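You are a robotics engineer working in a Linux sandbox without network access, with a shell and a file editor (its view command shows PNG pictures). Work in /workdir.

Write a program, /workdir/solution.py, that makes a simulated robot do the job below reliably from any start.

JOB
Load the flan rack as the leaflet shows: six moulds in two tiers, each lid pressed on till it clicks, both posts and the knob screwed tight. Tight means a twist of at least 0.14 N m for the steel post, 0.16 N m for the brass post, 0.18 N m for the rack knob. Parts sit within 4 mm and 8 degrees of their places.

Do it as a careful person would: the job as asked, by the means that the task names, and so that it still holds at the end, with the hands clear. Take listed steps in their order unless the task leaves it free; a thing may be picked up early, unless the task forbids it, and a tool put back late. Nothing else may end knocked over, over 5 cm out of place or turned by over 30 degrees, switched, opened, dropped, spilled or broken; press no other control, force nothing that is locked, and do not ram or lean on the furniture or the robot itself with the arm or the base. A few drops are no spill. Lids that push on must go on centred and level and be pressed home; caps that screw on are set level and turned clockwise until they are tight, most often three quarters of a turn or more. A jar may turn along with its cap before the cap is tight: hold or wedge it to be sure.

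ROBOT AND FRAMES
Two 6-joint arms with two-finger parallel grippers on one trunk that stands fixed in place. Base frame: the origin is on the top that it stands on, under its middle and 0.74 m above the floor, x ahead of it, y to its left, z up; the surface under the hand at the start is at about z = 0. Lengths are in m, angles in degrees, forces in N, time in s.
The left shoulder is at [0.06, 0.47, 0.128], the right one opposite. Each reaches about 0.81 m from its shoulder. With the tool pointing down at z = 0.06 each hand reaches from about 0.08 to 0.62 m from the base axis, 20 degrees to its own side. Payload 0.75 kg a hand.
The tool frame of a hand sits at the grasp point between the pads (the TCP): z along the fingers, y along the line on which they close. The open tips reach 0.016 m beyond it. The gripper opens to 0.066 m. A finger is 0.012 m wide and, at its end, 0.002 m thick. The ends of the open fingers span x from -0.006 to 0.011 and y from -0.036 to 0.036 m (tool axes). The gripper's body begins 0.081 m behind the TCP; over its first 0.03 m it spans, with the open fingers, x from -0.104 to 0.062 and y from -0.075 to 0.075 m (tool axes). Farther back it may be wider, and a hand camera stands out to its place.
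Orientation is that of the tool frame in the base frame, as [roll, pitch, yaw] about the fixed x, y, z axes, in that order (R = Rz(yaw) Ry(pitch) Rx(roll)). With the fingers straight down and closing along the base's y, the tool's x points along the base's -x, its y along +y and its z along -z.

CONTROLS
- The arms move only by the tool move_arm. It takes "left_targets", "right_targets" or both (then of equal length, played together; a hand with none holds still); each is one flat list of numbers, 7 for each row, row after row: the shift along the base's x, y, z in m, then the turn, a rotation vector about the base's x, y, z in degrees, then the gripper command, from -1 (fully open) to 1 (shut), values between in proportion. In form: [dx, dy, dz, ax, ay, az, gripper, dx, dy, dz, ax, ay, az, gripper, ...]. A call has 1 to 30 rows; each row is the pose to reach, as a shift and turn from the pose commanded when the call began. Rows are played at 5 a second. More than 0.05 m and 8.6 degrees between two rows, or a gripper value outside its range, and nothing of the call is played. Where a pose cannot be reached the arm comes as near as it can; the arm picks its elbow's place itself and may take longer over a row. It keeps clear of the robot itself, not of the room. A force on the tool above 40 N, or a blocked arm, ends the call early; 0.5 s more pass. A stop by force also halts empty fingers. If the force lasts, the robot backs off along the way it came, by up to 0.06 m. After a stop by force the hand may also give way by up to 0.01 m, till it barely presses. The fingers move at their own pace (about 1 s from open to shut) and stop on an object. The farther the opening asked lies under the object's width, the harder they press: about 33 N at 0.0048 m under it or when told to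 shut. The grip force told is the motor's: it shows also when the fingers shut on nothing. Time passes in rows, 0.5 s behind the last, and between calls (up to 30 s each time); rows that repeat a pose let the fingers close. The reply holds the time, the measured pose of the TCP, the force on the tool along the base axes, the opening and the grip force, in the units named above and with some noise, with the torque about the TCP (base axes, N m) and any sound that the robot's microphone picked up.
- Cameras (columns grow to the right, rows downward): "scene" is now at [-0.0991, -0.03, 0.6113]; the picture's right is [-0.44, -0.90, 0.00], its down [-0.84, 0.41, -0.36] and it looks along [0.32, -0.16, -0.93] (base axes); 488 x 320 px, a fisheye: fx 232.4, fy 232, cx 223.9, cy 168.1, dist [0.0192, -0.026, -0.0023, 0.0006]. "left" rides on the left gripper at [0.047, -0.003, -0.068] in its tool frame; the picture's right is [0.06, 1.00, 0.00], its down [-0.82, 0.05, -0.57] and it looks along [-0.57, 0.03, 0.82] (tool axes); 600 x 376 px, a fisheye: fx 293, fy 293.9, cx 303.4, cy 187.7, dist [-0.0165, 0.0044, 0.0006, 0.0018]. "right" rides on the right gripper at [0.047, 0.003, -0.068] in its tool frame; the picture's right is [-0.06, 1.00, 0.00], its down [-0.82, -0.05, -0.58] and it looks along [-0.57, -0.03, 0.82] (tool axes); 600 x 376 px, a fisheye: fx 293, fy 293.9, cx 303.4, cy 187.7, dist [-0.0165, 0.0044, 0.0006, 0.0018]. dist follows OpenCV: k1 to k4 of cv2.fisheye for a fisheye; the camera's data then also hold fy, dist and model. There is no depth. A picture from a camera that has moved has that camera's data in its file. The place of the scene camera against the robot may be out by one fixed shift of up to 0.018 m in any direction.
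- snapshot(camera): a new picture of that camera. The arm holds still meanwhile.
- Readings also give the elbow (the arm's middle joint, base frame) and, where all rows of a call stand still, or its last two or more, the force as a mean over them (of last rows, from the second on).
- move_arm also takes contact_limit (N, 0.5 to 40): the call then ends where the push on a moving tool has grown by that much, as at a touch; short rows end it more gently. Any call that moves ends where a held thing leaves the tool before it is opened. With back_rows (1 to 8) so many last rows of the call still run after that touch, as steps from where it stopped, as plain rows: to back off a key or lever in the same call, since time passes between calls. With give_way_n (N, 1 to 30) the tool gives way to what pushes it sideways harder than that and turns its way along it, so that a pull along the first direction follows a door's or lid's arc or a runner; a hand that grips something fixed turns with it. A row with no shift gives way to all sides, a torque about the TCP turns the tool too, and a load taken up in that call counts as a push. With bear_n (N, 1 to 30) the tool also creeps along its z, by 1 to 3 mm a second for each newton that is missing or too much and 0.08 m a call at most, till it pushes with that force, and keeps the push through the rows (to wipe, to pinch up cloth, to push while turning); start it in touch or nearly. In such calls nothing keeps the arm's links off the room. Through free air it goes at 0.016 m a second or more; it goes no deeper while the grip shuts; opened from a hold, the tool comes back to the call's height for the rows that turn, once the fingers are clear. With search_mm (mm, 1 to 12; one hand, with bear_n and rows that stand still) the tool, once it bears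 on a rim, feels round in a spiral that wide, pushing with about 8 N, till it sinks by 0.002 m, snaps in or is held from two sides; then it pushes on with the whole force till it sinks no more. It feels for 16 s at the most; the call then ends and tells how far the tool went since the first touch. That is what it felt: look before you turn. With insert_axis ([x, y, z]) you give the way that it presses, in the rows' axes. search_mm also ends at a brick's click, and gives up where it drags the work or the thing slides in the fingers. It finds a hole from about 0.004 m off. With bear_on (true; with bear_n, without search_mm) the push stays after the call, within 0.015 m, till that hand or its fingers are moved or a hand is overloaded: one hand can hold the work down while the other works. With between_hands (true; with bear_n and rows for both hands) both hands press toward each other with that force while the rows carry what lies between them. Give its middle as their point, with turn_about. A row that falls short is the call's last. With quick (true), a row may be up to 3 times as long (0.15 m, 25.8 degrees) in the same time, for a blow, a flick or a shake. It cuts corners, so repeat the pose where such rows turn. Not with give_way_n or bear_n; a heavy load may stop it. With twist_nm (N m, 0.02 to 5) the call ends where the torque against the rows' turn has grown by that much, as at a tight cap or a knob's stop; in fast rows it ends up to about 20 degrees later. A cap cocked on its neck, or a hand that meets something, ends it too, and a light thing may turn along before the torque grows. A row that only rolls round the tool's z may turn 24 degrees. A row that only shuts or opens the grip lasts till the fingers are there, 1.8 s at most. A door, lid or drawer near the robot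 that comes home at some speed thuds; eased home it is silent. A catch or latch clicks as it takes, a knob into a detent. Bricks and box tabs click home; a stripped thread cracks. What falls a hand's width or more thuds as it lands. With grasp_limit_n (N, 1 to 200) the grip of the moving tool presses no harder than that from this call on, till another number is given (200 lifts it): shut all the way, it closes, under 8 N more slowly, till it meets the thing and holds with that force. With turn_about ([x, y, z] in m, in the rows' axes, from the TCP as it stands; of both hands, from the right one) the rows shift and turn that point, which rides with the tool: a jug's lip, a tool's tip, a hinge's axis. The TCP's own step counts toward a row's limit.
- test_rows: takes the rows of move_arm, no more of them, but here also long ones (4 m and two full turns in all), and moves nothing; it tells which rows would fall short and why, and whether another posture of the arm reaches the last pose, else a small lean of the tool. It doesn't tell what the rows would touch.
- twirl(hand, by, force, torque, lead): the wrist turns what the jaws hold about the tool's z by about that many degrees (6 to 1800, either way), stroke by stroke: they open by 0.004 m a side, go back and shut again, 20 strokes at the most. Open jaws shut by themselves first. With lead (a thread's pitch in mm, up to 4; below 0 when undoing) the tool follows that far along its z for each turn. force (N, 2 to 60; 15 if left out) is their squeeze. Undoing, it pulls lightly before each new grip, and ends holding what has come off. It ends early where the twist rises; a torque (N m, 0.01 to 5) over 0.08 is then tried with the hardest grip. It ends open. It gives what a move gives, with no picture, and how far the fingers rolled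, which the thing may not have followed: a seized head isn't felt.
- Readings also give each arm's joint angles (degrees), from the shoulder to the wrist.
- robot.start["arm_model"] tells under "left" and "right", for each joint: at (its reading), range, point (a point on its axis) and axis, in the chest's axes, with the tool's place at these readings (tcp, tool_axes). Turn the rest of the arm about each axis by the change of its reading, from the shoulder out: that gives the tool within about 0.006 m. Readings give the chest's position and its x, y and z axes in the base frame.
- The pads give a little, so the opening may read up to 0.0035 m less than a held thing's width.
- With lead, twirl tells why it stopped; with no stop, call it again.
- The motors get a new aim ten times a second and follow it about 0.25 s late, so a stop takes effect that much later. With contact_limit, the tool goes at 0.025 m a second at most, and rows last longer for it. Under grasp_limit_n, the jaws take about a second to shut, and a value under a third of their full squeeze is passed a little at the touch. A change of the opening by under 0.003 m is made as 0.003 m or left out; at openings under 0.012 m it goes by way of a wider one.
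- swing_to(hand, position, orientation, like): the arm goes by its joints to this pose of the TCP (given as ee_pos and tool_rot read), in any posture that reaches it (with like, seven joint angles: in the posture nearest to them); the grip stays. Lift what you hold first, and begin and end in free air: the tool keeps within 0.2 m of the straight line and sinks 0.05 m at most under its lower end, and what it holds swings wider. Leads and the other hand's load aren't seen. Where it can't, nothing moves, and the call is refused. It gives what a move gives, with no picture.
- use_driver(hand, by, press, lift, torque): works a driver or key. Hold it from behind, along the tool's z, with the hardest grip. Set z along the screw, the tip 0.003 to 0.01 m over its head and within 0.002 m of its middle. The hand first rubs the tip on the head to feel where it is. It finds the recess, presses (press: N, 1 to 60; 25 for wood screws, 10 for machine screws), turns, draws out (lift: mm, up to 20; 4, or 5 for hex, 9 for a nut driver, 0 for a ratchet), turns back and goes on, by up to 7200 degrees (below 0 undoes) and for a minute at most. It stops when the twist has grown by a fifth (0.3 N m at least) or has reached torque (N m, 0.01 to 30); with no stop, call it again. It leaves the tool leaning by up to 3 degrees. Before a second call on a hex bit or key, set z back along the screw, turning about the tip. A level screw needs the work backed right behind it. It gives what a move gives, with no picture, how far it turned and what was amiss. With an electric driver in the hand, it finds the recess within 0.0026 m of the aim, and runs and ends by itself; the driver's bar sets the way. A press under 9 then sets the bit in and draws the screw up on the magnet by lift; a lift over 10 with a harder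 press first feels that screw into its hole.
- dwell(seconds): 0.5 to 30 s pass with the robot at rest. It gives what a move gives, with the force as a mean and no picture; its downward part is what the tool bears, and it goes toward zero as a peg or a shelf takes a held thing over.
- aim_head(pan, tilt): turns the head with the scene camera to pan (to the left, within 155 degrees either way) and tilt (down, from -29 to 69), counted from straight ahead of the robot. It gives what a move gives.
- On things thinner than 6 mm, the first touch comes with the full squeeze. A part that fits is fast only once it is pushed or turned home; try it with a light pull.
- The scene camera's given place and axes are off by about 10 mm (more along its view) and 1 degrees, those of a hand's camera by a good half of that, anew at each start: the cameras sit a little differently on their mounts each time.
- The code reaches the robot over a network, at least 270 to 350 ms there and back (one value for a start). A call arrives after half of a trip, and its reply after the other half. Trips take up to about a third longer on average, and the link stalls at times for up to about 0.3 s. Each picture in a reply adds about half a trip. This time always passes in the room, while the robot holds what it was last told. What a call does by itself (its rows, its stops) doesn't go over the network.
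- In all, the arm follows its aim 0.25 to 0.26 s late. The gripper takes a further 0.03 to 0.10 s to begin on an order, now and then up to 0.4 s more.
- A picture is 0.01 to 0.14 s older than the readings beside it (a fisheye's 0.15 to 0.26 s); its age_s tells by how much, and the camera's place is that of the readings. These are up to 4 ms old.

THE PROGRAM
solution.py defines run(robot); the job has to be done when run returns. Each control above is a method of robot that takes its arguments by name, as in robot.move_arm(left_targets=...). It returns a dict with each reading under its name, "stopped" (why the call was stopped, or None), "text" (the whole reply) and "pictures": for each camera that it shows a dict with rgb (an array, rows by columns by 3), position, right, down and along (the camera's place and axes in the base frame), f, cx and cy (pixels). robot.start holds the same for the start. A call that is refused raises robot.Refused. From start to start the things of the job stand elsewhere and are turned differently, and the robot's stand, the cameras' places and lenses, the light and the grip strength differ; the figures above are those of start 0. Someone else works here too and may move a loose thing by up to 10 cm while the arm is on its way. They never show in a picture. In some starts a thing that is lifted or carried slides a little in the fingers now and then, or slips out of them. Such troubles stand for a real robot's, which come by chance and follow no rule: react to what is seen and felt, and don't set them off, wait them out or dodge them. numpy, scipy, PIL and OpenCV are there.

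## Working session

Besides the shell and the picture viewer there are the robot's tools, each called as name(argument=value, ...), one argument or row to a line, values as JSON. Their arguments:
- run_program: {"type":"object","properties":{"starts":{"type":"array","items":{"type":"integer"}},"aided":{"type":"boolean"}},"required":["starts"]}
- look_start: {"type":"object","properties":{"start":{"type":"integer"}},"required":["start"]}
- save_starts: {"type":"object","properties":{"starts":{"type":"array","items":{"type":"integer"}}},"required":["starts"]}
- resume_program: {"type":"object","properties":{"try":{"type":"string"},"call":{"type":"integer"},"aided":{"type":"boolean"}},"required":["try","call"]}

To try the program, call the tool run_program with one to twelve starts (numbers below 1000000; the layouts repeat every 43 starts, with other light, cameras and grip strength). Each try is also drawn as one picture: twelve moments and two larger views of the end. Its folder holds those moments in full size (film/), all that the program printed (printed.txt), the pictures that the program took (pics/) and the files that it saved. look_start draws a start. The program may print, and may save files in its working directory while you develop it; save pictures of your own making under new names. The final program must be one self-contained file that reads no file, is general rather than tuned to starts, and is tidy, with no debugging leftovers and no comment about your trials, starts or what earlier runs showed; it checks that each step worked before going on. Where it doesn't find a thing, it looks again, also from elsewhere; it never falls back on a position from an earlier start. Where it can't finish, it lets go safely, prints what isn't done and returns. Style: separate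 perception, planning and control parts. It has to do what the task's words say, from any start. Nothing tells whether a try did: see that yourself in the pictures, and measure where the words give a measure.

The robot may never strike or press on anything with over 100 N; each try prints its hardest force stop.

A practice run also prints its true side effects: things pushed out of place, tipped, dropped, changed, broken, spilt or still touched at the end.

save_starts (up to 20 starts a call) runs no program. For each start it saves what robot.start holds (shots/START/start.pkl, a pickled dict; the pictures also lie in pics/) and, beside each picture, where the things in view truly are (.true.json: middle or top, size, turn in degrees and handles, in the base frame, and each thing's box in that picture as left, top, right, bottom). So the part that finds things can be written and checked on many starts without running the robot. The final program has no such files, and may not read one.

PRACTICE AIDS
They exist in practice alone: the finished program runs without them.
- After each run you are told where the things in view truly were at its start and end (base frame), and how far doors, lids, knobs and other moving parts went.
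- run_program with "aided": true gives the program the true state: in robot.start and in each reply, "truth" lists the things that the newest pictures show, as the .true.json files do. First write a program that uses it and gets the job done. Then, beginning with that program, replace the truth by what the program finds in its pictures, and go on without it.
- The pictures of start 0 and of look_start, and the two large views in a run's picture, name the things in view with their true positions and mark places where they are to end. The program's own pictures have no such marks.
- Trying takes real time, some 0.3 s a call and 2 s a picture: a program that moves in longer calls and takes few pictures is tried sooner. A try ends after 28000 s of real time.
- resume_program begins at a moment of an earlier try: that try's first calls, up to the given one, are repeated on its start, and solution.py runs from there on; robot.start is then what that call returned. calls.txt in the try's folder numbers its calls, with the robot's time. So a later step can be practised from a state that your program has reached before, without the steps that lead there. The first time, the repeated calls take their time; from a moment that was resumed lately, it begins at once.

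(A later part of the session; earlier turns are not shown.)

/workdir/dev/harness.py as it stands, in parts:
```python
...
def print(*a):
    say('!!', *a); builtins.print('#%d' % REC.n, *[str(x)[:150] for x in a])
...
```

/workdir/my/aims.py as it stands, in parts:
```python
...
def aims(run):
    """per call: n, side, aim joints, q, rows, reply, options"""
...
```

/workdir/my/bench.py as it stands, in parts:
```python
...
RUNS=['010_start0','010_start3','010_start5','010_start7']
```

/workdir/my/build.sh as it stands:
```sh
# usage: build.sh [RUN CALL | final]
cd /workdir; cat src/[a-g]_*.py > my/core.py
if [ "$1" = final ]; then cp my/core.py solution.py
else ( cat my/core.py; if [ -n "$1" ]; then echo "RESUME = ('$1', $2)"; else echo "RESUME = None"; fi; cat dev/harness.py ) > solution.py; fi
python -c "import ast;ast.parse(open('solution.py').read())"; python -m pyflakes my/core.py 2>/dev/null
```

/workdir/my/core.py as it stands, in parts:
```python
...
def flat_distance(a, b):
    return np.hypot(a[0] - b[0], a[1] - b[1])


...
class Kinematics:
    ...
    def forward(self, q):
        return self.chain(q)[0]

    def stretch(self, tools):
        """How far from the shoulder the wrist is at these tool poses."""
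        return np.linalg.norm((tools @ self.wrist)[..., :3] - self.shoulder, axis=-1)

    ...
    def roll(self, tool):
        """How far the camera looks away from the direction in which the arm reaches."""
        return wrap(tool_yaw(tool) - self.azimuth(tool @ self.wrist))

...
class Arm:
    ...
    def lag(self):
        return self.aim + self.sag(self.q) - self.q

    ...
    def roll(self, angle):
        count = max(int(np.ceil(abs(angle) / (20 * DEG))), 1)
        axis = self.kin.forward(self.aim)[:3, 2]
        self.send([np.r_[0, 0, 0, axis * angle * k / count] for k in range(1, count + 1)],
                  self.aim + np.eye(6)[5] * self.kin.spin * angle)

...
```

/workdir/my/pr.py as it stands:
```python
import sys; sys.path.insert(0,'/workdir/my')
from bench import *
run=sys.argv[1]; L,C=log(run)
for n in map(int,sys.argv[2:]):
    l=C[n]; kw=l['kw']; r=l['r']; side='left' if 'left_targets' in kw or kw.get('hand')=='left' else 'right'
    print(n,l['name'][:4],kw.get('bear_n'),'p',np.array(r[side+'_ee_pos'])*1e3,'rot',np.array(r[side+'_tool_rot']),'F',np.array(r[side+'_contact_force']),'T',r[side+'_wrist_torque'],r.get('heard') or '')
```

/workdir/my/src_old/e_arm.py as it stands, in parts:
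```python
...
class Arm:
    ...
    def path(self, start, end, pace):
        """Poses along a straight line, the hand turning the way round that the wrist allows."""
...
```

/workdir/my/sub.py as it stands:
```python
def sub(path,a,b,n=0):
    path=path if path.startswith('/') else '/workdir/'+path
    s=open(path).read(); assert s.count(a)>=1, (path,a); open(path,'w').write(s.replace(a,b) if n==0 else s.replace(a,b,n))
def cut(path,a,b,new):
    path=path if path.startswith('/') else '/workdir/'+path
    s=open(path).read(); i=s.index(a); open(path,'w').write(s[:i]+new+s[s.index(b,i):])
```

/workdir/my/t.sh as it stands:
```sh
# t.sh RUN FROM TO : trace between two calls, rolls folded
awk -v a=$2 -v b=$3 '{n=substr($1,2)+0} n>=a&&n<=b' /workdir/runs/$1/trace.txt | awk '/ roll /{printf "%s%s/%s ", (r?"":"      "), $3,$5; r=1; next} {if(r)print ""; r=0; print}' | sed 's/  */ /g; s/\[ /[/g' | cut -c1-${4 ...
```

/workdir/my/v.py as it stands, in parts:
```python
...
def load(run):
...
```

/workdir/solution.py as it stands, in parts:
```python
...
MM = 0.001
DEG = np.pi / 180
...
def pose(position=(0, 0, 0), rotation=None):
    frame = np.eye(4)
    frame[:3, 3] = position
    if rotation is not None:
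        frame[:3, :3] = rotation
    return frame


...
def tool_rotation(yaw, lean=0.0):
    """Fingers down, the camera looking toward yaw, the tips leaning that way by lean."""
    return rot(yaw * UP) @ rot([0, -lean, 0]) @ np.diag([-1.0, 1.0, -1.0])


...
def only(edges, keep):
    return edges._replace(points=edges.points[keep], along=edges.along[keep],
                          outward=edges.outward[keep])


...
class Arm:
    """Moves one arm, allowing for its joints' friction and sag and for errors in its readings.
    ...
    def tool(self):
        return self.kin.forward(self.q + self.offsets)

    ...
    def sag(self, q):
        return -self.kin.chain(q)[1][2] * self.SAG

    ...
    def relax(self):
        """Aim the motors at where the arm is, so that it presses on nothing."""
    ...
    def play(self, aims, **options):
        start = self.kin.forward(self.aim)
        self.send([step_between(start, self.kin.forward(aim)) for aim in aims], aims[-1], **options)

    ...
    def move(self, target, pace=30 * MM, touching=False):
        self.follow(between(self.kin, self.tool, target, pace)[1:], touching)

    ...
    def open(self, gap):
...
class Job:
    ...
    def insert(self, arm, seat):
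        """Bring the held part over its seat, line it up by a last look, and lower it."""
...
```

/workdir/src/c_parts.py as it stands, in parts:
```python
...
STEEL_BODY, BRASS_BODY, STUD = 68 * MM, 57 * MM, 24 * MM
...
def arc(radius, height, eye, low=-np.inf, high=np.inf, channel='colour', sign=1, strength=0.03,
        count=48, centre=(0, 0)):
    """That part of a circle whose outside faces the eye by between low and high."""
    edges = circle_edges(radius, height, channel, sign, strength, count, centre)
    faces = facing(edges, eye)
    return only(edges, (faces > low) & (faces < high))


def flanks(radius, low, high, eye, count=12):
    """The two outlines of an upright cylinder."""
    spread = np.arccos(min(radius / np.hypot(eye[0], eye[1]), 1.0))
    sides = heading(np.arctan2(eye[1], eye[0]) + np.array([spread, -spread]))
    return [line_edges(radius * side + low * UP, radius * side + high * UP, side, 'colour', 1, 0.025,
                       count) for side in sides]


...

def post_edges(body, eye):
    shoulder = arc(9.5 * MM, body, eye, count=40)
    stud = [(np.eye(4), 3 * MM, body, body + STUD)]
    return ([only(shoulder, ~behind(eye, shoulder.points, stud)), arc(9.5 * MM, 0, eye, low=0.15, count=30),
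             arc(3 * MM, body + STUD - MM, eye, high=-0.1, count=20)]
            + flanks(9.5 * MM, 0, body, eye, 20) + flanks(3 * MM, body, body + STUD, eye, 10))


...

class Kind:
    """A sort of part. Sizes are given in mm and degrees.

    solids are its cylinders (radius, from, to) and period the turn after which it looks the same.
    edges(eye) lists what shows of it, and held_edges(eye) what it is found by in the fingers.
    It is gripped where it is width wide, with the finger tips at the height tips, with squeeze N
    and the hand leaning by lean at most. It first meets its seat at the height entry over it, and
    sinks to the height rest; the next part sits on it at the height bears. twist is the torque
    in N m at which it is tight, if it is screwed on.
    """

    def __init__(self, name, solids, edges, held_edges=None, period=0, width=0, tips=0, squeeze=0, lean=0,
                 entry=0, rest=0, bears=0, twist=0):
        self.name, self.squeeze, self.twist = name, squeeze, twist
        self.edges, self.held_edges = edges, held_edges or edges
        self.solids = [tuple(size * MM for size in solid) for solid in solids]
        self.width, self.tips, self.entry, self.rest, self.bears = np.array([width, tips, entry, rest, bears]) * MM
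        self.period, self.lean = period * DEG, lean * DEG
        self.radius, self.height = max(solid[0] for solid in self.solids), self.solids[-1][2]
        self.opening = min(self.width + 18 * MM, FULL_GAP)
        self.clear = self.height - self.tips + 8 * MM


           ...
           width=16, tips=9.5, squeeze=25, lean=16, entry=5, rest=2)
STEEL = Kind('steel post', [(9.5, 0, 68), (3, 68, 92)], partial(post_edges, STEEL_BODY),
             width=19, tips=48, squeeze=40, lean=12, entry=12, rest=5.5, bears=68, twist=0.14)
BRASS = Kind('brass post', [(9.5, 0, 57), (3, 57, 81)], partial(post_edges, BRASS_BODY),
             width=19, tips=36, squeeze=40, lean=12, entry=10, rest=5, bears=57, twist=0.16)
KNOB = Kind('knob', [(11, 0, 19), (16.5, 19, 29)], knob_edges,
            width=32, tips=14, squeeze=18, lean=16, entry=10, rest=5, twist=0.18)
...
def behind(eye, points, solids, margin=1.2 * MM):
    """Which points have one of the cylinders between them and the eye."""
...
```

View /workdir/my/a.png

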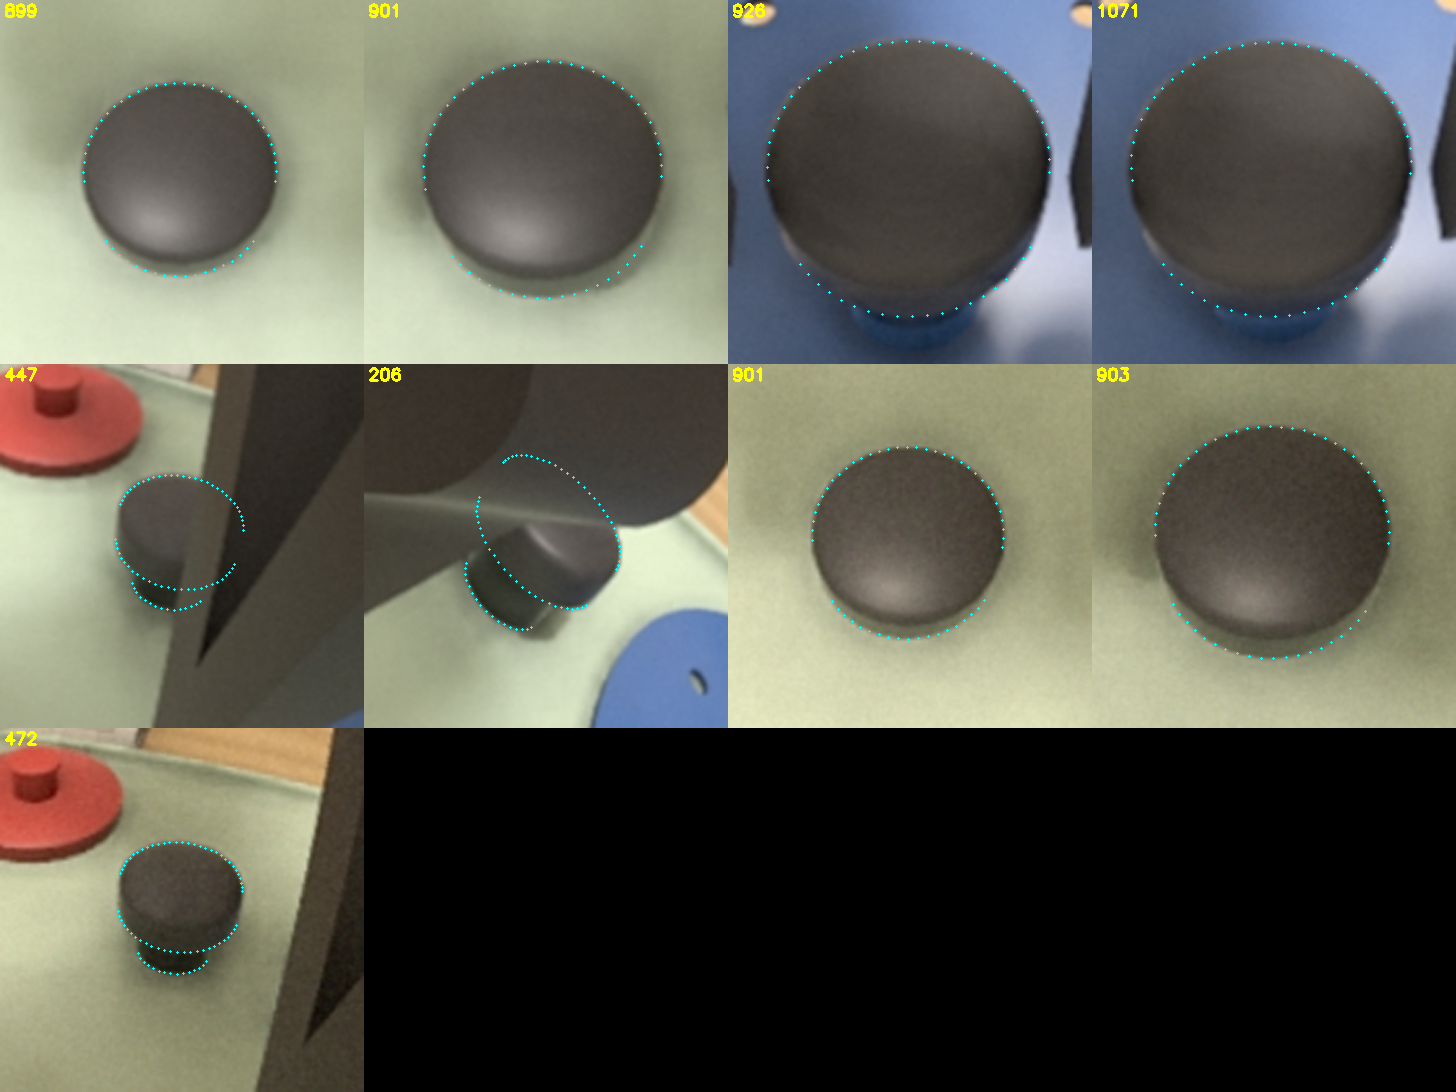

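```bash
cd /workdir; cp -r src my/src_011; cat my/sub.py; python - <<'E'
import sys; sys.path.insert(0,'my')
from sub import *
p='src/c_parts.py'
cut(p,"def post_edges(body, eye):","class Kind:",'''def post_edges(radius, body, eye):
    shoulder = arc(radius, body, eye, count=40)
    stud = [(np.eye(4), 3 * MM, body, body + STUD)]
    return ([only(shoulder, ~behind(eye, shoulder.points, stud)), arc(radius, 0, eye, low=0.15, count=30),
             arc(3 * MM, body + STUD - MM, eye, high=-0.1, count=20)]
            + flanks(radius, 0, body, eye, 20) + flanks(3 * MM, body, body + STUD, eye, 10))


def knob_edges(eye):
    return [arc(16.4 * MM, 25 * MM, eye, high=-0.05, channel='shade', count=60),
            arc(16.65 * MM, 15.4 * MM, eye, low=0.08, strength=0.02, count=60)]


''')
sub(p,"partial(post_edges, STEEL_BODY)","partial(post_edges, 9.17 * MM, STEEL_BODY)")
sub(p,"partial(post_edges, BRASS_BODY)","partial(post_edges, 9.28 * MM, BRASS_BODY)")
sub(p,"[(11, 0, 19), (16.5, 19, 29)]","[(11, 0, 15), (16.7, 15, 27)]")
E
sed -n '/^def post_edges/,/^class Kind/p' src/c_parts.py | tail -8
cat > dev/e_fine.py <<'E'

import pickle
def run(robot):
    out=[]; rng=np.random.default_rng(1)
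    arm=Arm(robot,'right'); arm.relax(); E=np.eye(6)*DEG
    arm.move(pose([.25,-.2,.3],tool_rotation(.9))); arm.move(pose([.3,-.1,.2],tool_rotation(.9)))
    def do(tag,aims):
        a0,q0=arm.aim.copy(),arm.q.copy(); arm.play(aims); out.append((tag,a0,q0,np.array(aims),arm.q.copy(),arm.sag(arm.q),arm.tool.copy()))
    arm.relax()
    for joints,back in(([3,4],1.0),([3,4],0.6),([0,2],1.3)):
        J=E[joints].sum(0); base=arm.aim.copy()
        for prof in([0],[.5,0],[.5,.2,.05,0]):
            for k in range(6):
                a=base+J*rng.uniform(-.25,.25)
                do(('back',tuple(joints),back,len(prof)),[a-back*J]*2+[a-back*J*f for f in prof]+[a])
        arm.play([base]*2)
    for joints in([3,4],):
        J=E[joints].sum(0)
        for k in range(20):
            arm.relax(); s=rng.uniform(.1,.7)*(-1)**k
            do(('step',tuple(joints),s,1),[arm.aim+s*J]*2)
    for k in range(8):
        arm.relax(); n=(2,4)[k//4]
        do(('down',(1,),0,n),[arm.aim+E[1]*(.6+1.2*f) for f in np.arange(1,n+1)/n]+[arm.aim+E[1]*1.8])
        arm.relax()
        do(('up',(1,),0,2),[arm.aim-E[1]*1.8]*2)
    pickle.dump(out,open('fine.pkl','wb'))
E
cat src/[a-f]_*.py dev/e_fine.py > solution.py
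```

```text
def sub(path,a,b,n=0):
    path=path if path.startswith('/') else '/workdir/'+path
    s=open(path).read(); assert s.count(a)>=1, (path,a); open(path,'w').write(s.replace(a,b) if n==0 else s.replace(a,b,n))
def cut(path,a,b,new):
    path=path if path.startswith('/') else '/workdir/'+path
    s=open(path).read(); i=s.index(a); open(path,'w').write(s[:i]+new+s[s.index(b,i):])


def knob_edges(eye):
    return [arc(16.4 * MM, 25 * MM, eye, high=-0.05, channel='shade', count=60),
            arc(16.65 * MM, 15.4 * MM, eye, low=0.08, strength=0.02, count=60)]


class Kind:
```

run_program(
  starts=[3,16],
)

```text
start 3: the program ran to its end; ended at 199 s after 133 calls; force stops 0; side effects: none; picture: runs/012_start3/film.png
truly, at the start (base frame, m): flan rack base middle [0.379, -0.065, 0.013], turned 3.0 degrees; flan mould middle [0.233, 0.34, 0.027], turned -90.0 degrees; flan mould middle [0.233, 0.25, 0.027], turned -90.0 degrees; flan mould middle [0.22, 0.157, 0.027], turned 129.0 degrees; flan mould middle [0.298, 0.1, 0.027], turned -90.0 degrees; flan mould middle [0.385, 0.089, 0.027], turned -136.0 degrees; flan mould middle [0.468, 0.1, 0.027], turned -90.0 degrees; rack shelf middle [0.406, 0.282, 0.013], turned -90.0 degrees; rack cover middle [0.406, -0.422, 0.013], turned -90.0 degrees; mould lid middle [0.233, -0.48, 0.017], turned -90.0 degrees; mould lid middle [0.233, -0.39, 0.017], turned -90.0 degrees; mould lid middle [0.053, -0.198, 0.011], turned 118.0 degrees; mould lid middle [0.298, -0.24, 0.017], turned -90.0 degrees; mould lid middle [0.384, -0.24, 0.017], turned -90.0 degrees; mould lid middle [0.468, -0.24, 0.017], turned -90.0 degrees; steel post middle [0.312, 0.168, 0.052], turned -90.0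 degrees
truly, at the end (base frame, m): flan rack base middle [0.379, -0.065, 0.013], turned 3.0 degrees; flan mould middle [0.233, 0.34, 0.027], turned -90.0 degrees; flan mould middle [0.233, 0.25, 0.027], turned -90.0 degrees; flan mould middle [0.22, 0.157, 0.027], turned 129.0 degrees; flan mould middle [0.298, 0.1, 0.027], turned -90.0 degrees; flan mould middle [0.385, 0.089, 0.027], turned -136.0 degrees; flan mould middle [0.468, 0.1, 0.027], turned -90.0 degrees; rack shelf middle [0.406, 0.282, 0.013], turned -90.0 degrees; rack cover middle [0.406, -0.422, 0.013], turned -90.0 degrees; mould lid middle [0.233, -0.48, 0.017], turned -90.0 degrees; mould lid middle [0.233, -0.39, 0.017], turned -90.0 degrees; mould lid middle [0.053, -0.198, 0.011], turned 118.0 degrees; mould lid middle [0.298, -0.24, 0.017], turned -90.0 degrees; mould lid middle [0.384, -0.24, 0.017], turned -90.0 degrees; mould lid middle [0.468, -0.24, 0.017], turned -90.0 degrees; steel post middle [0.312, 0.168, 0.052], turned -90.0 degrees

start 16: the program ran to its end; ended at 202 s after 133 calls; force stops 0; side effects: none; picture: runs/012_start16/film.png
truly, at the start (base frame, m): flan rack base middle [0.324, -0.065, 0.013], turned -87.0 degrees; flan mould middle [0.157, 0.253, 0.021], turned -178.0 degrees; flan mould middle [0.245, 0.228, 0.027], turned 179.0 degrees; flan mould middle [0.233, 0.16, 0.027], turned -90.0 degrees; flan mould middle [0.307, 0.089, 0.027], turned 88.0 degrees; flan mould middle [0.384, 0.1, 0.027], turned -90.0 degrees; flan mould middle [0.468, 0.1, 0.027], turned -90.0 degrees; rack shelf middle [0.406, 0.282, 0.013], turned -90.0 degrees; rack cover middle [0.39, -0.429, 0.013], turned 177.0 degrees; mould lid middle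 [0.233, -0.48, 0.017], turned -90.0 degrees; mould lid middle [0.233, -0.39, 0.017], turned -90.0 degrees; mould lid middle [0.085, -0.203, 0.011], turned 37.0 degrees; mould lid middle [0.298, -0.24, 0.017], turned -90.0 degrees; mould lid middle [0.384, -0.24, 0.017], turned -90.0 degrees; mould lid middle [0.468, -0.24, 0.017], turned -90.0 degrees; steel post middle [0.312, 0.168, 0.052], turned -90.0 degrees
truly, at the end (base frame, m): flan rack base middle [0.324, -0.065, 0.013], turned -87.0 degrees; flan mould middle [0.157, 0.253, 0.021], turned -178.0 degrees; flan mould middle [0.245, 0.228, 0.027], turned 179.0 degrees; flan mould middle [0.233, 0.16, 0.027], turned -90.0 degrees; flan mould middle [0.307, 0.089, 0.027], turned 88.0 degrees; flan mould middle [0.384, 0.1, 0.027], turned -90.0 degrees; flan mould middle [0.468, 0.1, 0.027], turned -90.0 degrees; rack shelf middle [0.406, 0.282, 0.013], turned -90.0 degrees; rack cover middle [0.39, -0.429, 0.013], turned 177.0 degrees; mould lid middle [0.233, -0.48, 0.017], turned -90.0 degrees; mould lid middle [0.233, -0.39, 0.017], turned -90.0 degrees; mould lid middle [0.085, -0.203, 0.011], turned 37.0 degrees; mould lid middle [0.298, -0.24, 0.017], turned -90.0 degrees; mould lid middle [0.384, -0.24, 0.017], turned -90.0 degrees; mould lid middle [0.468, -0.24, 0.017], turned -90.0 degrees; steel post middle [0.312, 0.168, 0.052], turned -90.0 degrees
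```

```bash
cd /workdir; cat > my/fine.py <<'E'
import pickle,numpy as np,sys
np.set_printoptions(precision=2,suppress=True,linewidth=200,sign=' ',floatmode='fixed'); D=np.pi/180
for s in sys.argv[1:]:
    O=pickle.load(open('runs/%s/fine.pkl'%s,'rb')); print('==',s)
    tags=[]; [tags.append(o[0]) for o in O if o[0] not in tags and o[0][0]=='back']
    for t in tags:
        X=[o for o in O if o[0]==t]; lag=np.array([(o[3][-1]+o[5]-o[4])/D for o in X]); dq=np.array([(o[4]-o[2])/D for o in X])
        oth=[j for j in range(5) if j not in t[1]]
        print(t[1:],*['j%d'%(j+1)+str(lag[:,j]) for j in t[1]],'others',np.abs(dq[:,oth]).max(0))
    X=sorted([o for o in O if o[0][0]=='step'],key=lambda o:o[0][2])
    print('step',np.array([o[0][2] for o in X]))
    for j in(3,4): print('  j%d'%(j+1),np.array([(o[4]-o[2])[j]/D for o in X]))
    for o in O:
        if o[0][0] in('down','up'): print(o[0][0],o[0][3],(o[4]-o[2])[:5]/D,end=' | ' if o[0][0]=='down' else '\n')
E
python my/fine.py 012_start3 012_start16
```

```text
== 012_start3
((3, 4), 1.0, 1) j4[ 0.32  0.32  0.12  0.21  0.23  0.41] j5[-0.25 -0.17 -0.54 -0.35 -0.39 -0.02] others [ 0.04  0.18  0.14]
((3, 4), 1.0, 2) j4[ 0.05  0.08  0.46  0.33  0.34  0.26] j5[-0.47 -0.31 -0.19 -0.04 -0.30 -0.07] others [ 0.10  0.09  0.08]
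((3, 4), 1.0, 4) j4[ 0.46  0.04  0.15  0.42  0.27  0.28] j5[-0.11 -0.42 -0.16 -0.21 -0.28 -0.41] others [ 0.10  0.06  0.08]
((3, 4), 0.6, 1) j4[ 0.19  0.11  0.34  0.24  0.33  0.47] j5[-0.40 -0.52 -0.38 -0.35 -0.36 -0.16] others [ 0.05  0.09  0.17]
((3, 4), 0.6, 2) j4[ 0.33  0.25  0.27  0.14  0.18  0.05] j5[-0.56 -0.26 -0.13 -0.26 -0.33 -0.23] others [ 0.08  0.07  0.16]
((3, 4), 0.6, 4) j4[ 0.06 -0.03  0.09  0.17  0.10  0.15] j5[-0.08 -0.07 -0.33 -0.13 -0.10 -0.05] others [ 0.05  0.06  0.07]
((0, 2), 1.3, 1) j1[-0.01  0.17  0.18  0.03  0.31  0.34] j3[ 0.27  0.53  0.51  0.48  0.69  0.35] others [ 0.20  0.11  0.10]
((0, 2), 1.3, 2) j1[ 0.19  0.11  0.36  0.18  0.22  0.34] j3[ 0.28  0.14  0.50  0.39  0.79  0.87] others [ 0.11  0.23  0.58]
((0, 2), 1.3, 4) j1[ 0.18  0.41  0.25  0.28  0.07  0.35] j3[ 0.69  0.75  0.71  0.64  0.37  0.63] others [ 0.06  0.21  0.26]
step [-0.68 -0.62 -0.53 -0.48 -0.39 -0.38 -0.35 -0.27 -0.15 -0.10  0.19  0.21  0.23  0.26  0.49  0.58  0.60  0.61  0.63  0.64]
  j4 [-0.24 -0.51 -0.20 -0.32 -0.20 -0.20 -0.04 -0.02 -0.00  0.00  0.10  0.00  0.01 -0.01  0.16  0.33  0.31  0.26  0.45  0.46]
  j5 [-0.34 -0.05  0.12 -0.08  0.05  0.03 -0.35 -0.20  0.01  0.02  0.00  0.01  0.12 -0.11  0.72  0.28  0.09  0.74  0.53  0.66]
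down 2 [-0.10  0.25  0.01 -0.02 -0.47] | up 2 [ 0.12 -0.96  0.03 -0.17  0.04]
down 2 [-0.02  0.78 -0.14  0.05 -0.04] | up 2 [-0.01 -1.35  0.13  0.17 -0.40]
down 2 [ 0.05  0.93  0.02  0.07 -0.05] | up 2 [ 0.00 -1.01 -0.00 -0.09 -0.09]
down 2 [ 0.05  0.81  0.02  0.05 -0.22] | up 2 [-0.03 -1.50 -0.04  0.04 -0.57]
down 4 [ 0.10  0.88  0.13  0.06 -0.21] | up 2 [ 0.05 -1.16 -0.07 -0.20 -0.06]
down 4 [ 0.06  1.21  0.00  0.01  0.20] | up 2 [-0.00 -1.35 -0.02 -0.01 -0.04]
down 4 [ 0.04  0.86  0.05 -0.04 -0.11] | up 2 [ 0.00 -1.19  0.09  0.02 -0.00]
down 4 [ 0.03  0.88  0.09 -0.05 -0.27] | up 2 [-0.03 -1.43 -0.10 -0.11  0.04]
== 012_start16
((3, 4), 1.0, 1) j4[ 0.24  0.03  0.36 -0.06  0.14 -0.12] j5[ 0.31  0.15  0.13  0.32  0.19  0.07] others [ 0.06  0.11  0.16]
((3, 4), 1.0, 2) j4[ 0.24  0.28 -0.05  0.19  0.25  0.34] j5[-0.20  0.07  0.22 -0.11  0.22 -0.03] others [ 0.05  0.05  0.11]
((3, 4), 1.0, 4) j4[ 0.16  0.16  0.15  0.22  0.36  0.19] j5[ 0.22  0.16  0.17  0.23  0.07  0.08] others [ 0.03  0.06  0.10]
((3, 4), 0.6, 1) j4[ 0.30  0.15  0.06  0.05  0.40  0.07] j5[ 0.07  0.28  0.29  0.23 -0.22  0.31] others [ 0.02  0.07  0.08]
((3, 4), 0.6, 2) j4[ 0.32  0.44 -0.03  0.03  0.31  0.13] j5[-0.16  0.09  0.29  0.14  0.52 -0.05] others [ 0.04  0.09  0.15]
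((3, 4), 0.6, 4) j4[ 0.15  0.25 -0.05  0.34 -0.02 -0.08] j5[ 0.28  0.08 -0.26 -0.15  0.05  0.04] others [ 0.03  0.03  0.07]
((0, 2), 1.3, 1) j1[ 0.05  0.24  0.37  0.25  0.27  0.28] j3[ 0.43  0.61  0.83  0.30  0.17  0.42] others [ 0.03  0.23  0.38]
((0, 2), 1.3, 2) j1[ 0.39  0.25  0.27  0.33  0.24  0.37] j3[ 0.44  0.65  0.38  0.80  0.49  0.51] others [ 0.06  0.24  0.28]
((0, 2), 1.3, 4) j1[ 0.37  0.36  0.27  0.23  0.46  0.30] j3[ 0.46  0.37  0.74  0.50  0.63  0.63] others [ 0.06  0.26  0.20]
step [-0.68 -0.62 -0.53 -0.48 -0.39 -0.38 -0.35 -0.27 -0.15 -0.10  0.19  0.21  0.23  0.26  0.49  0.58  0.60  0.61  0.63  0.64]
  j4 [-0.44 -0.33 -0.44 -0.33 -0.24 -0.24 -0.23 -0.33  0.02 -0.01  0.01  0.00  0.10  0.10  0.51  0.55  0.55  0.46  0.46  0.46]
  j5 [-0.42 -0.23 -0.32 -0.26 -0.42 -0.34 -0.25 -0.25  0.23 -0.11  0.12  0.02 -0.05 -0.00  0.12  0.55  0.59  0.63  0.62  0.74]
down 2 [ 0.01  1.05  0.03 -0.02 -0.17] | up 2 [-0.00 -1.27  0.02 -0.13 -0.15]
down 2 [-0.01  1.12 -0.04  0.00  0.03] | up 2 [ 0.00 -1.01 -0.10 -0.10  0.02]
down 2 [ 0.01  1.28 -0.03  0.00 -0.15] | up 2 [-0.03 -1.26  0.06 -0.12 -0.09]
down 2 [-0.01  1.18  0.02 -0.01 -0.20] | up 2 [ 0.03 -1.21 -0.02 -0.12 -0.07]
down 4 [ 0.03  1.40  0.02 -0.04  0.28] | up 2 [-0.05 -1.13 -0.09 -0.03 -0.19]
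down 4 [ 0.00  1.06 -0.03 -0.02 -0.13] | up 2 [ 0.02 -1.23  0.11 -0.11 -0.07]
down 4 [ 0.02  1.09 -0.11 -0.02 -0.07] | up 2 [-0.02 -1.27  0.03 -0.12 -0.05]
down 4 [ 0.00  1.18  0.01  0.01  0.02] | up 2 [ 0.02 -1.28  0.08 -0.14 -0.29]
```

```bash
cd /workdir; sh my/t.sh 011_start12 800 815 170; python my/pr.py 011_start12 $(seq 807 814) 2>&1 | head; python my/aims.py 011_start 12:808:814; grep -h -A0 -E "  before |  lowered" runs/011_start5/trace.txt runs/011_start12/trace.txt | sed 's/  */ /g' | cut -c1-110 | head -60
```

```text
#803 sight_rack rack shot 803 sup 0.79 113 d [-0.5 0.6 -0.3] [0.5 0.3 -2.2]
#803 sight lid shot 803 sup 0.61 62 d [0.3 1.2 -1.6] [0.3 1. -0. ]
#803 placed true [241. -72.] z 122.0 tilt 0 yaw 18.0 r 54.1 ang 0.4 dyaw -61.0 base [259. -123.] 79.0
#803 === t 1473 cpu 66 put on a lid 3
#803 choose right lid at [130. -356. 0.] lean 16 yaw 40 cost 135 spot None seat [218.7 -169. 120.3]
#805 sight_rack rack shot 805 sup 0.48 244 d [1. 0.2 0.1] [0. -0.2 0.2]
#805 preview seat shift [0.1 -0.8 0.8]
#807 sight lid shot 807 sup 0.71 72 d [2.7 -0.4 -1. ] [-0. 0.1 0. ]
#808 > move_arm right hand out of reach, approached as far as the arm can: row 6 (row 6: the arm would meet the robot's body; short by 0.012 m and 0.0 degrees)
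#809 sight lid shot 809 sup 0.68 57 d [0.1 -0.1 0.8] [-0.1 0.3 -0. ]
#811 settle [-0.2 -0. 0.9] elbow 149 bias [0.5 -0.7 -0.6 -0.1 0.4 0.6]
#812 > move_arm right hand out of reach, approached as far as the arm can: row 2 (row 2: the arm would meet the robot's body; short by 0.005 m and 0.0 degrees)
#813 > move_arm right hand out of reach, approached as far as the arm can: row 1 (row 1: the arm would meet the robot's body; short by 0.009 m and 1.0 degrees)
#814 > move_arm right hand out of reach, approached as far as the arm can: row 1 (row 1: the arm would meet the robot's body; short by 0.012 m and 1.0 degrees)
#814 settle [0.8 -0.4 8.3] elbow 149 bias [0. 0. 0. 0. 0. 0.]
#814 !! Trouble: the fingers do not get round the lid.
Traceback (most recent call last):
  File "/workdir/my/pr.py", line 6, in <module>
    print(n,l['name'][:4],kw.get('bear_n'),'p',np.array(r[side+'_ee_pos'])*1e3,'rot',np.array(r[side+'_tool_rot']),'F',np.array(r[side+'_contact_force']),'T',r[side+'_wrist_torque'],r.get('heard') or '')
                                                        ~^^^^^^^^^^^^^^^^
KeyError: 'right_ee_pos'
== 12:808:814
#70 lowered [ 0.2 -0.6 0.2] [] 
--
#111 lowered [ 0. 0.2 0. ] [] 
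--
#136 lowered [-0.3 0.3 -0.7] [] 
--
#162 before [ 1.3 0.4 6.7] lid-mould [ 1. -1.] z 43 tilt 1/0
--
#164 lowered [ 0.5 1.7 0.1] [] lid-mould [ 1. 0.] z 38 tilt 0/0
--
#191 before [-1.1 -0.1 8.6] lid-mould [-1. -1.] z 46 tilt 0/0
--
#193 lowered [ 0.8 0.8 -0.8] ['snap'] lid-mould [ 0. 0.] z 37 tilt 1/0
--
#223 before [ 0.4 0.2 8.7] lid-mould [ 0. 0.] z 47 tilt 0/0
--
#225 lowered [ 0.3 0.4 -1.4] ['snap'] lid-mould [ 0. 0.] z 37 tilt 0/0
--
#271 lowered [-3.6 8.8 6. ] [] 
--
#435 lowered [ 0.3 -1. 0.8] [] 
--
#463 lowered [ 0.1 -0.4 3.7] [] 
--
#702 lowered [ 0. -1.3 -1.2] [] 
--
#750 lowered [ 0.1 0.8 0.2] [] 
--
#778 lowered [ 0.1 -0.7 1.7] [] 
--
#801 before [ 0.1 -0.5 9.6] lid-mould [-1. -1.] z 46 tilt 1/0
--
#803 lowered [ 0.3 1. 0.3] [] lid-mould [ 1. 1.] z 37 tilt 2/0
--
#830 before [ 0.5 -1.4 8.9] lid-mould [ 0. -1.] z 46 tilt 1/0
--
#832 lowered [ 0.6 0.2 -0.2] [] lid-mould [ 0. 1.] z 38 tilt 0/0
--
#857 before [-0.5 -0.2 8.9] lid-mould [ 0. -1.] z 45 tilt 1/0
--
#859 lowered [ 0. 0.7 0.2] [] lid-mould [ 0. 0.] z 39 tilt 0/0
--
#890 lowered [ 1.1 0.1 -1.2] [] 
--
#918 lowered [-2.1 -2. -3.1] [] 
--
#73 lowered [ 0.5 -0.2 0.9] [] 
--
#98 lowered [-0.7 0.9 -0.3] [] 
--
#128 lowered [ 0.5 0.8 -0.3] [] 
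--
#151 before [-0. -0.1 9.4] lid-mould [-1. 0.] z 46 tilt 0/0
--
#154 lowered [-0.2 -1.6 0.9] ['snap'] lid-mould [ 0. -1.] z 37 tilt 2/2
--
#179 before [-0.3 0.1 8.8] lid-mould [-1. -1.] z 46 tilt 1/0
--
#181 lowered [ 1.3 1.6 0.2] [] lid-mould [ 0. 0.] z 38 tilt 0/0
--
```

```bash
cd /workdir; grep -h "out of reach" runs/01[01]*/trace.txt | sed 's/.*(row [0-9]*: //; s/short by.*//' | sort | uniq -c; sh my/t.sh 011_start12 815 875 150 | grep -E "choose|took|reach|settle" ; cat > my/elb.py <<'E'
import sys; sys.path.insert(0,'/workdir/my')
from aims import *
rows=[]
for run in RUNS+['011_start3','011_start5','011_start12','011_start16']:
    for x in aims(run):
        k=x['kin']; T=k.forward(x['seed']); w=(T@k.wrist)[:3]-k.shoulder
        if x['seed'][2]>128*DEG: rows.append((round(x['seed'][2]/DEG),round(x['seed'][1]/DEG),round(x['seed'][4]/DEG),round(np.hypot(*w[:2])*1e3),round(w[2]*1e3),round(k.stretch(T)*1e3),round(flat_distance(T[:3,3],k.shoulder)*1e3),round(k.roll(T)/DEG),'OUT' if 'out of reach' in x['r']['text'] else '',run[2:],x['n']))
for r in sorted(rows)[::-1][:24]: print(*r)
print(k.low/DEG,k.high/DEG,k.longest)
E
sh my/build.sh; python my/elb.py
```

```text
      5 the arm would meet the robot's body; 
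#846 choose right lid at [130. -354. 0.] lean 16 yaw 100 cost 148 spot None seat [219. -169.5 121.3]
#851 > move_arm right hand out of reach, approached as far as the arm can: row 6 (row 6: the arm would meet the robot's body; short by 0.011 m and 1.0
#853 settle [0.2 0.1 -0.3] elbow 150 bias [0.4 -0.9 -0.4 0. 0.2 0.2]
#854 settle [0.2 0.5 0.6] elbow 152 bias [0.4 -0.7 -0.4 0. 0.1 0.4]
#857 took right lid at [130.7 -359.4 0.3] lean 16 yaw 100 cost 158 true [131. -354.] z 23.0 tilt 0 yaw 91.0
#864 settle [0.6 -0.6 0.9] elbow 85 bias [-0.2 -0.1 0. -0. 0.1 0. ]
#874 choose right cover at [408. -476. 6.] lean 0 yaw 0 cost 7 spot None seat [255.3 -125.6 152.8]
152 -17 59 182 92 204 134 25  1_start12 856
152 -17 59 182 92 204 134 25  1_start12 855
152 -17 59 182 92 204 134 25  1_start12 854
152 -20 49 178 102 205 176 -4  1_start12 202
152 -20 48 177 103 204 178 -4  1_start12 204
152 -20 48 177 103 204 178 -4  1_start12 203
152 -20 48 176 103 204 178 -4  1_start12 205
152 -20 43 176 102 204 194 -10  0_start7 153
152 -20 43 176 102 204 194 -10  0_start7 152
152 -20 43 176 102 204 193 -10  0_start7 151
151 -16 57 187 94 209 149 19  1_start5 851
151 -16 57 187 94 209 149 19  1_start5 850
151 -16 57 187 94 209 149 19  1_start5 849
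151 -19 46 184 103 210 193 -2  0_start7 191
151 -19 46 183 103 210 193 -10  0_start7 131
151 -19 46 183 103 210 192 -10  0_start7 132
151 -20 50 180 103 207 176 -6  0_start0 897
151 -20 50 180 103 207 175 -6  0_start0 896
151 -20 50 179 103 207 175 -6  0_start0 895
151 -20 45 179 105 207 192 -11  0_start7 150
150 -18 52 188 103 215 177 30  1_start5 820
150 -18 52 188 103 215 177 29  1_start5 822
150 -18 52 188 103 215 177 29  1_start5 821
150 -18 48 188 102 214 187 -6  1_start12 141
[-175. -104.    2. -175. -105. -175.] [ 175.   70.  178.  175.  126.  175.] 0.6057308822413997
```

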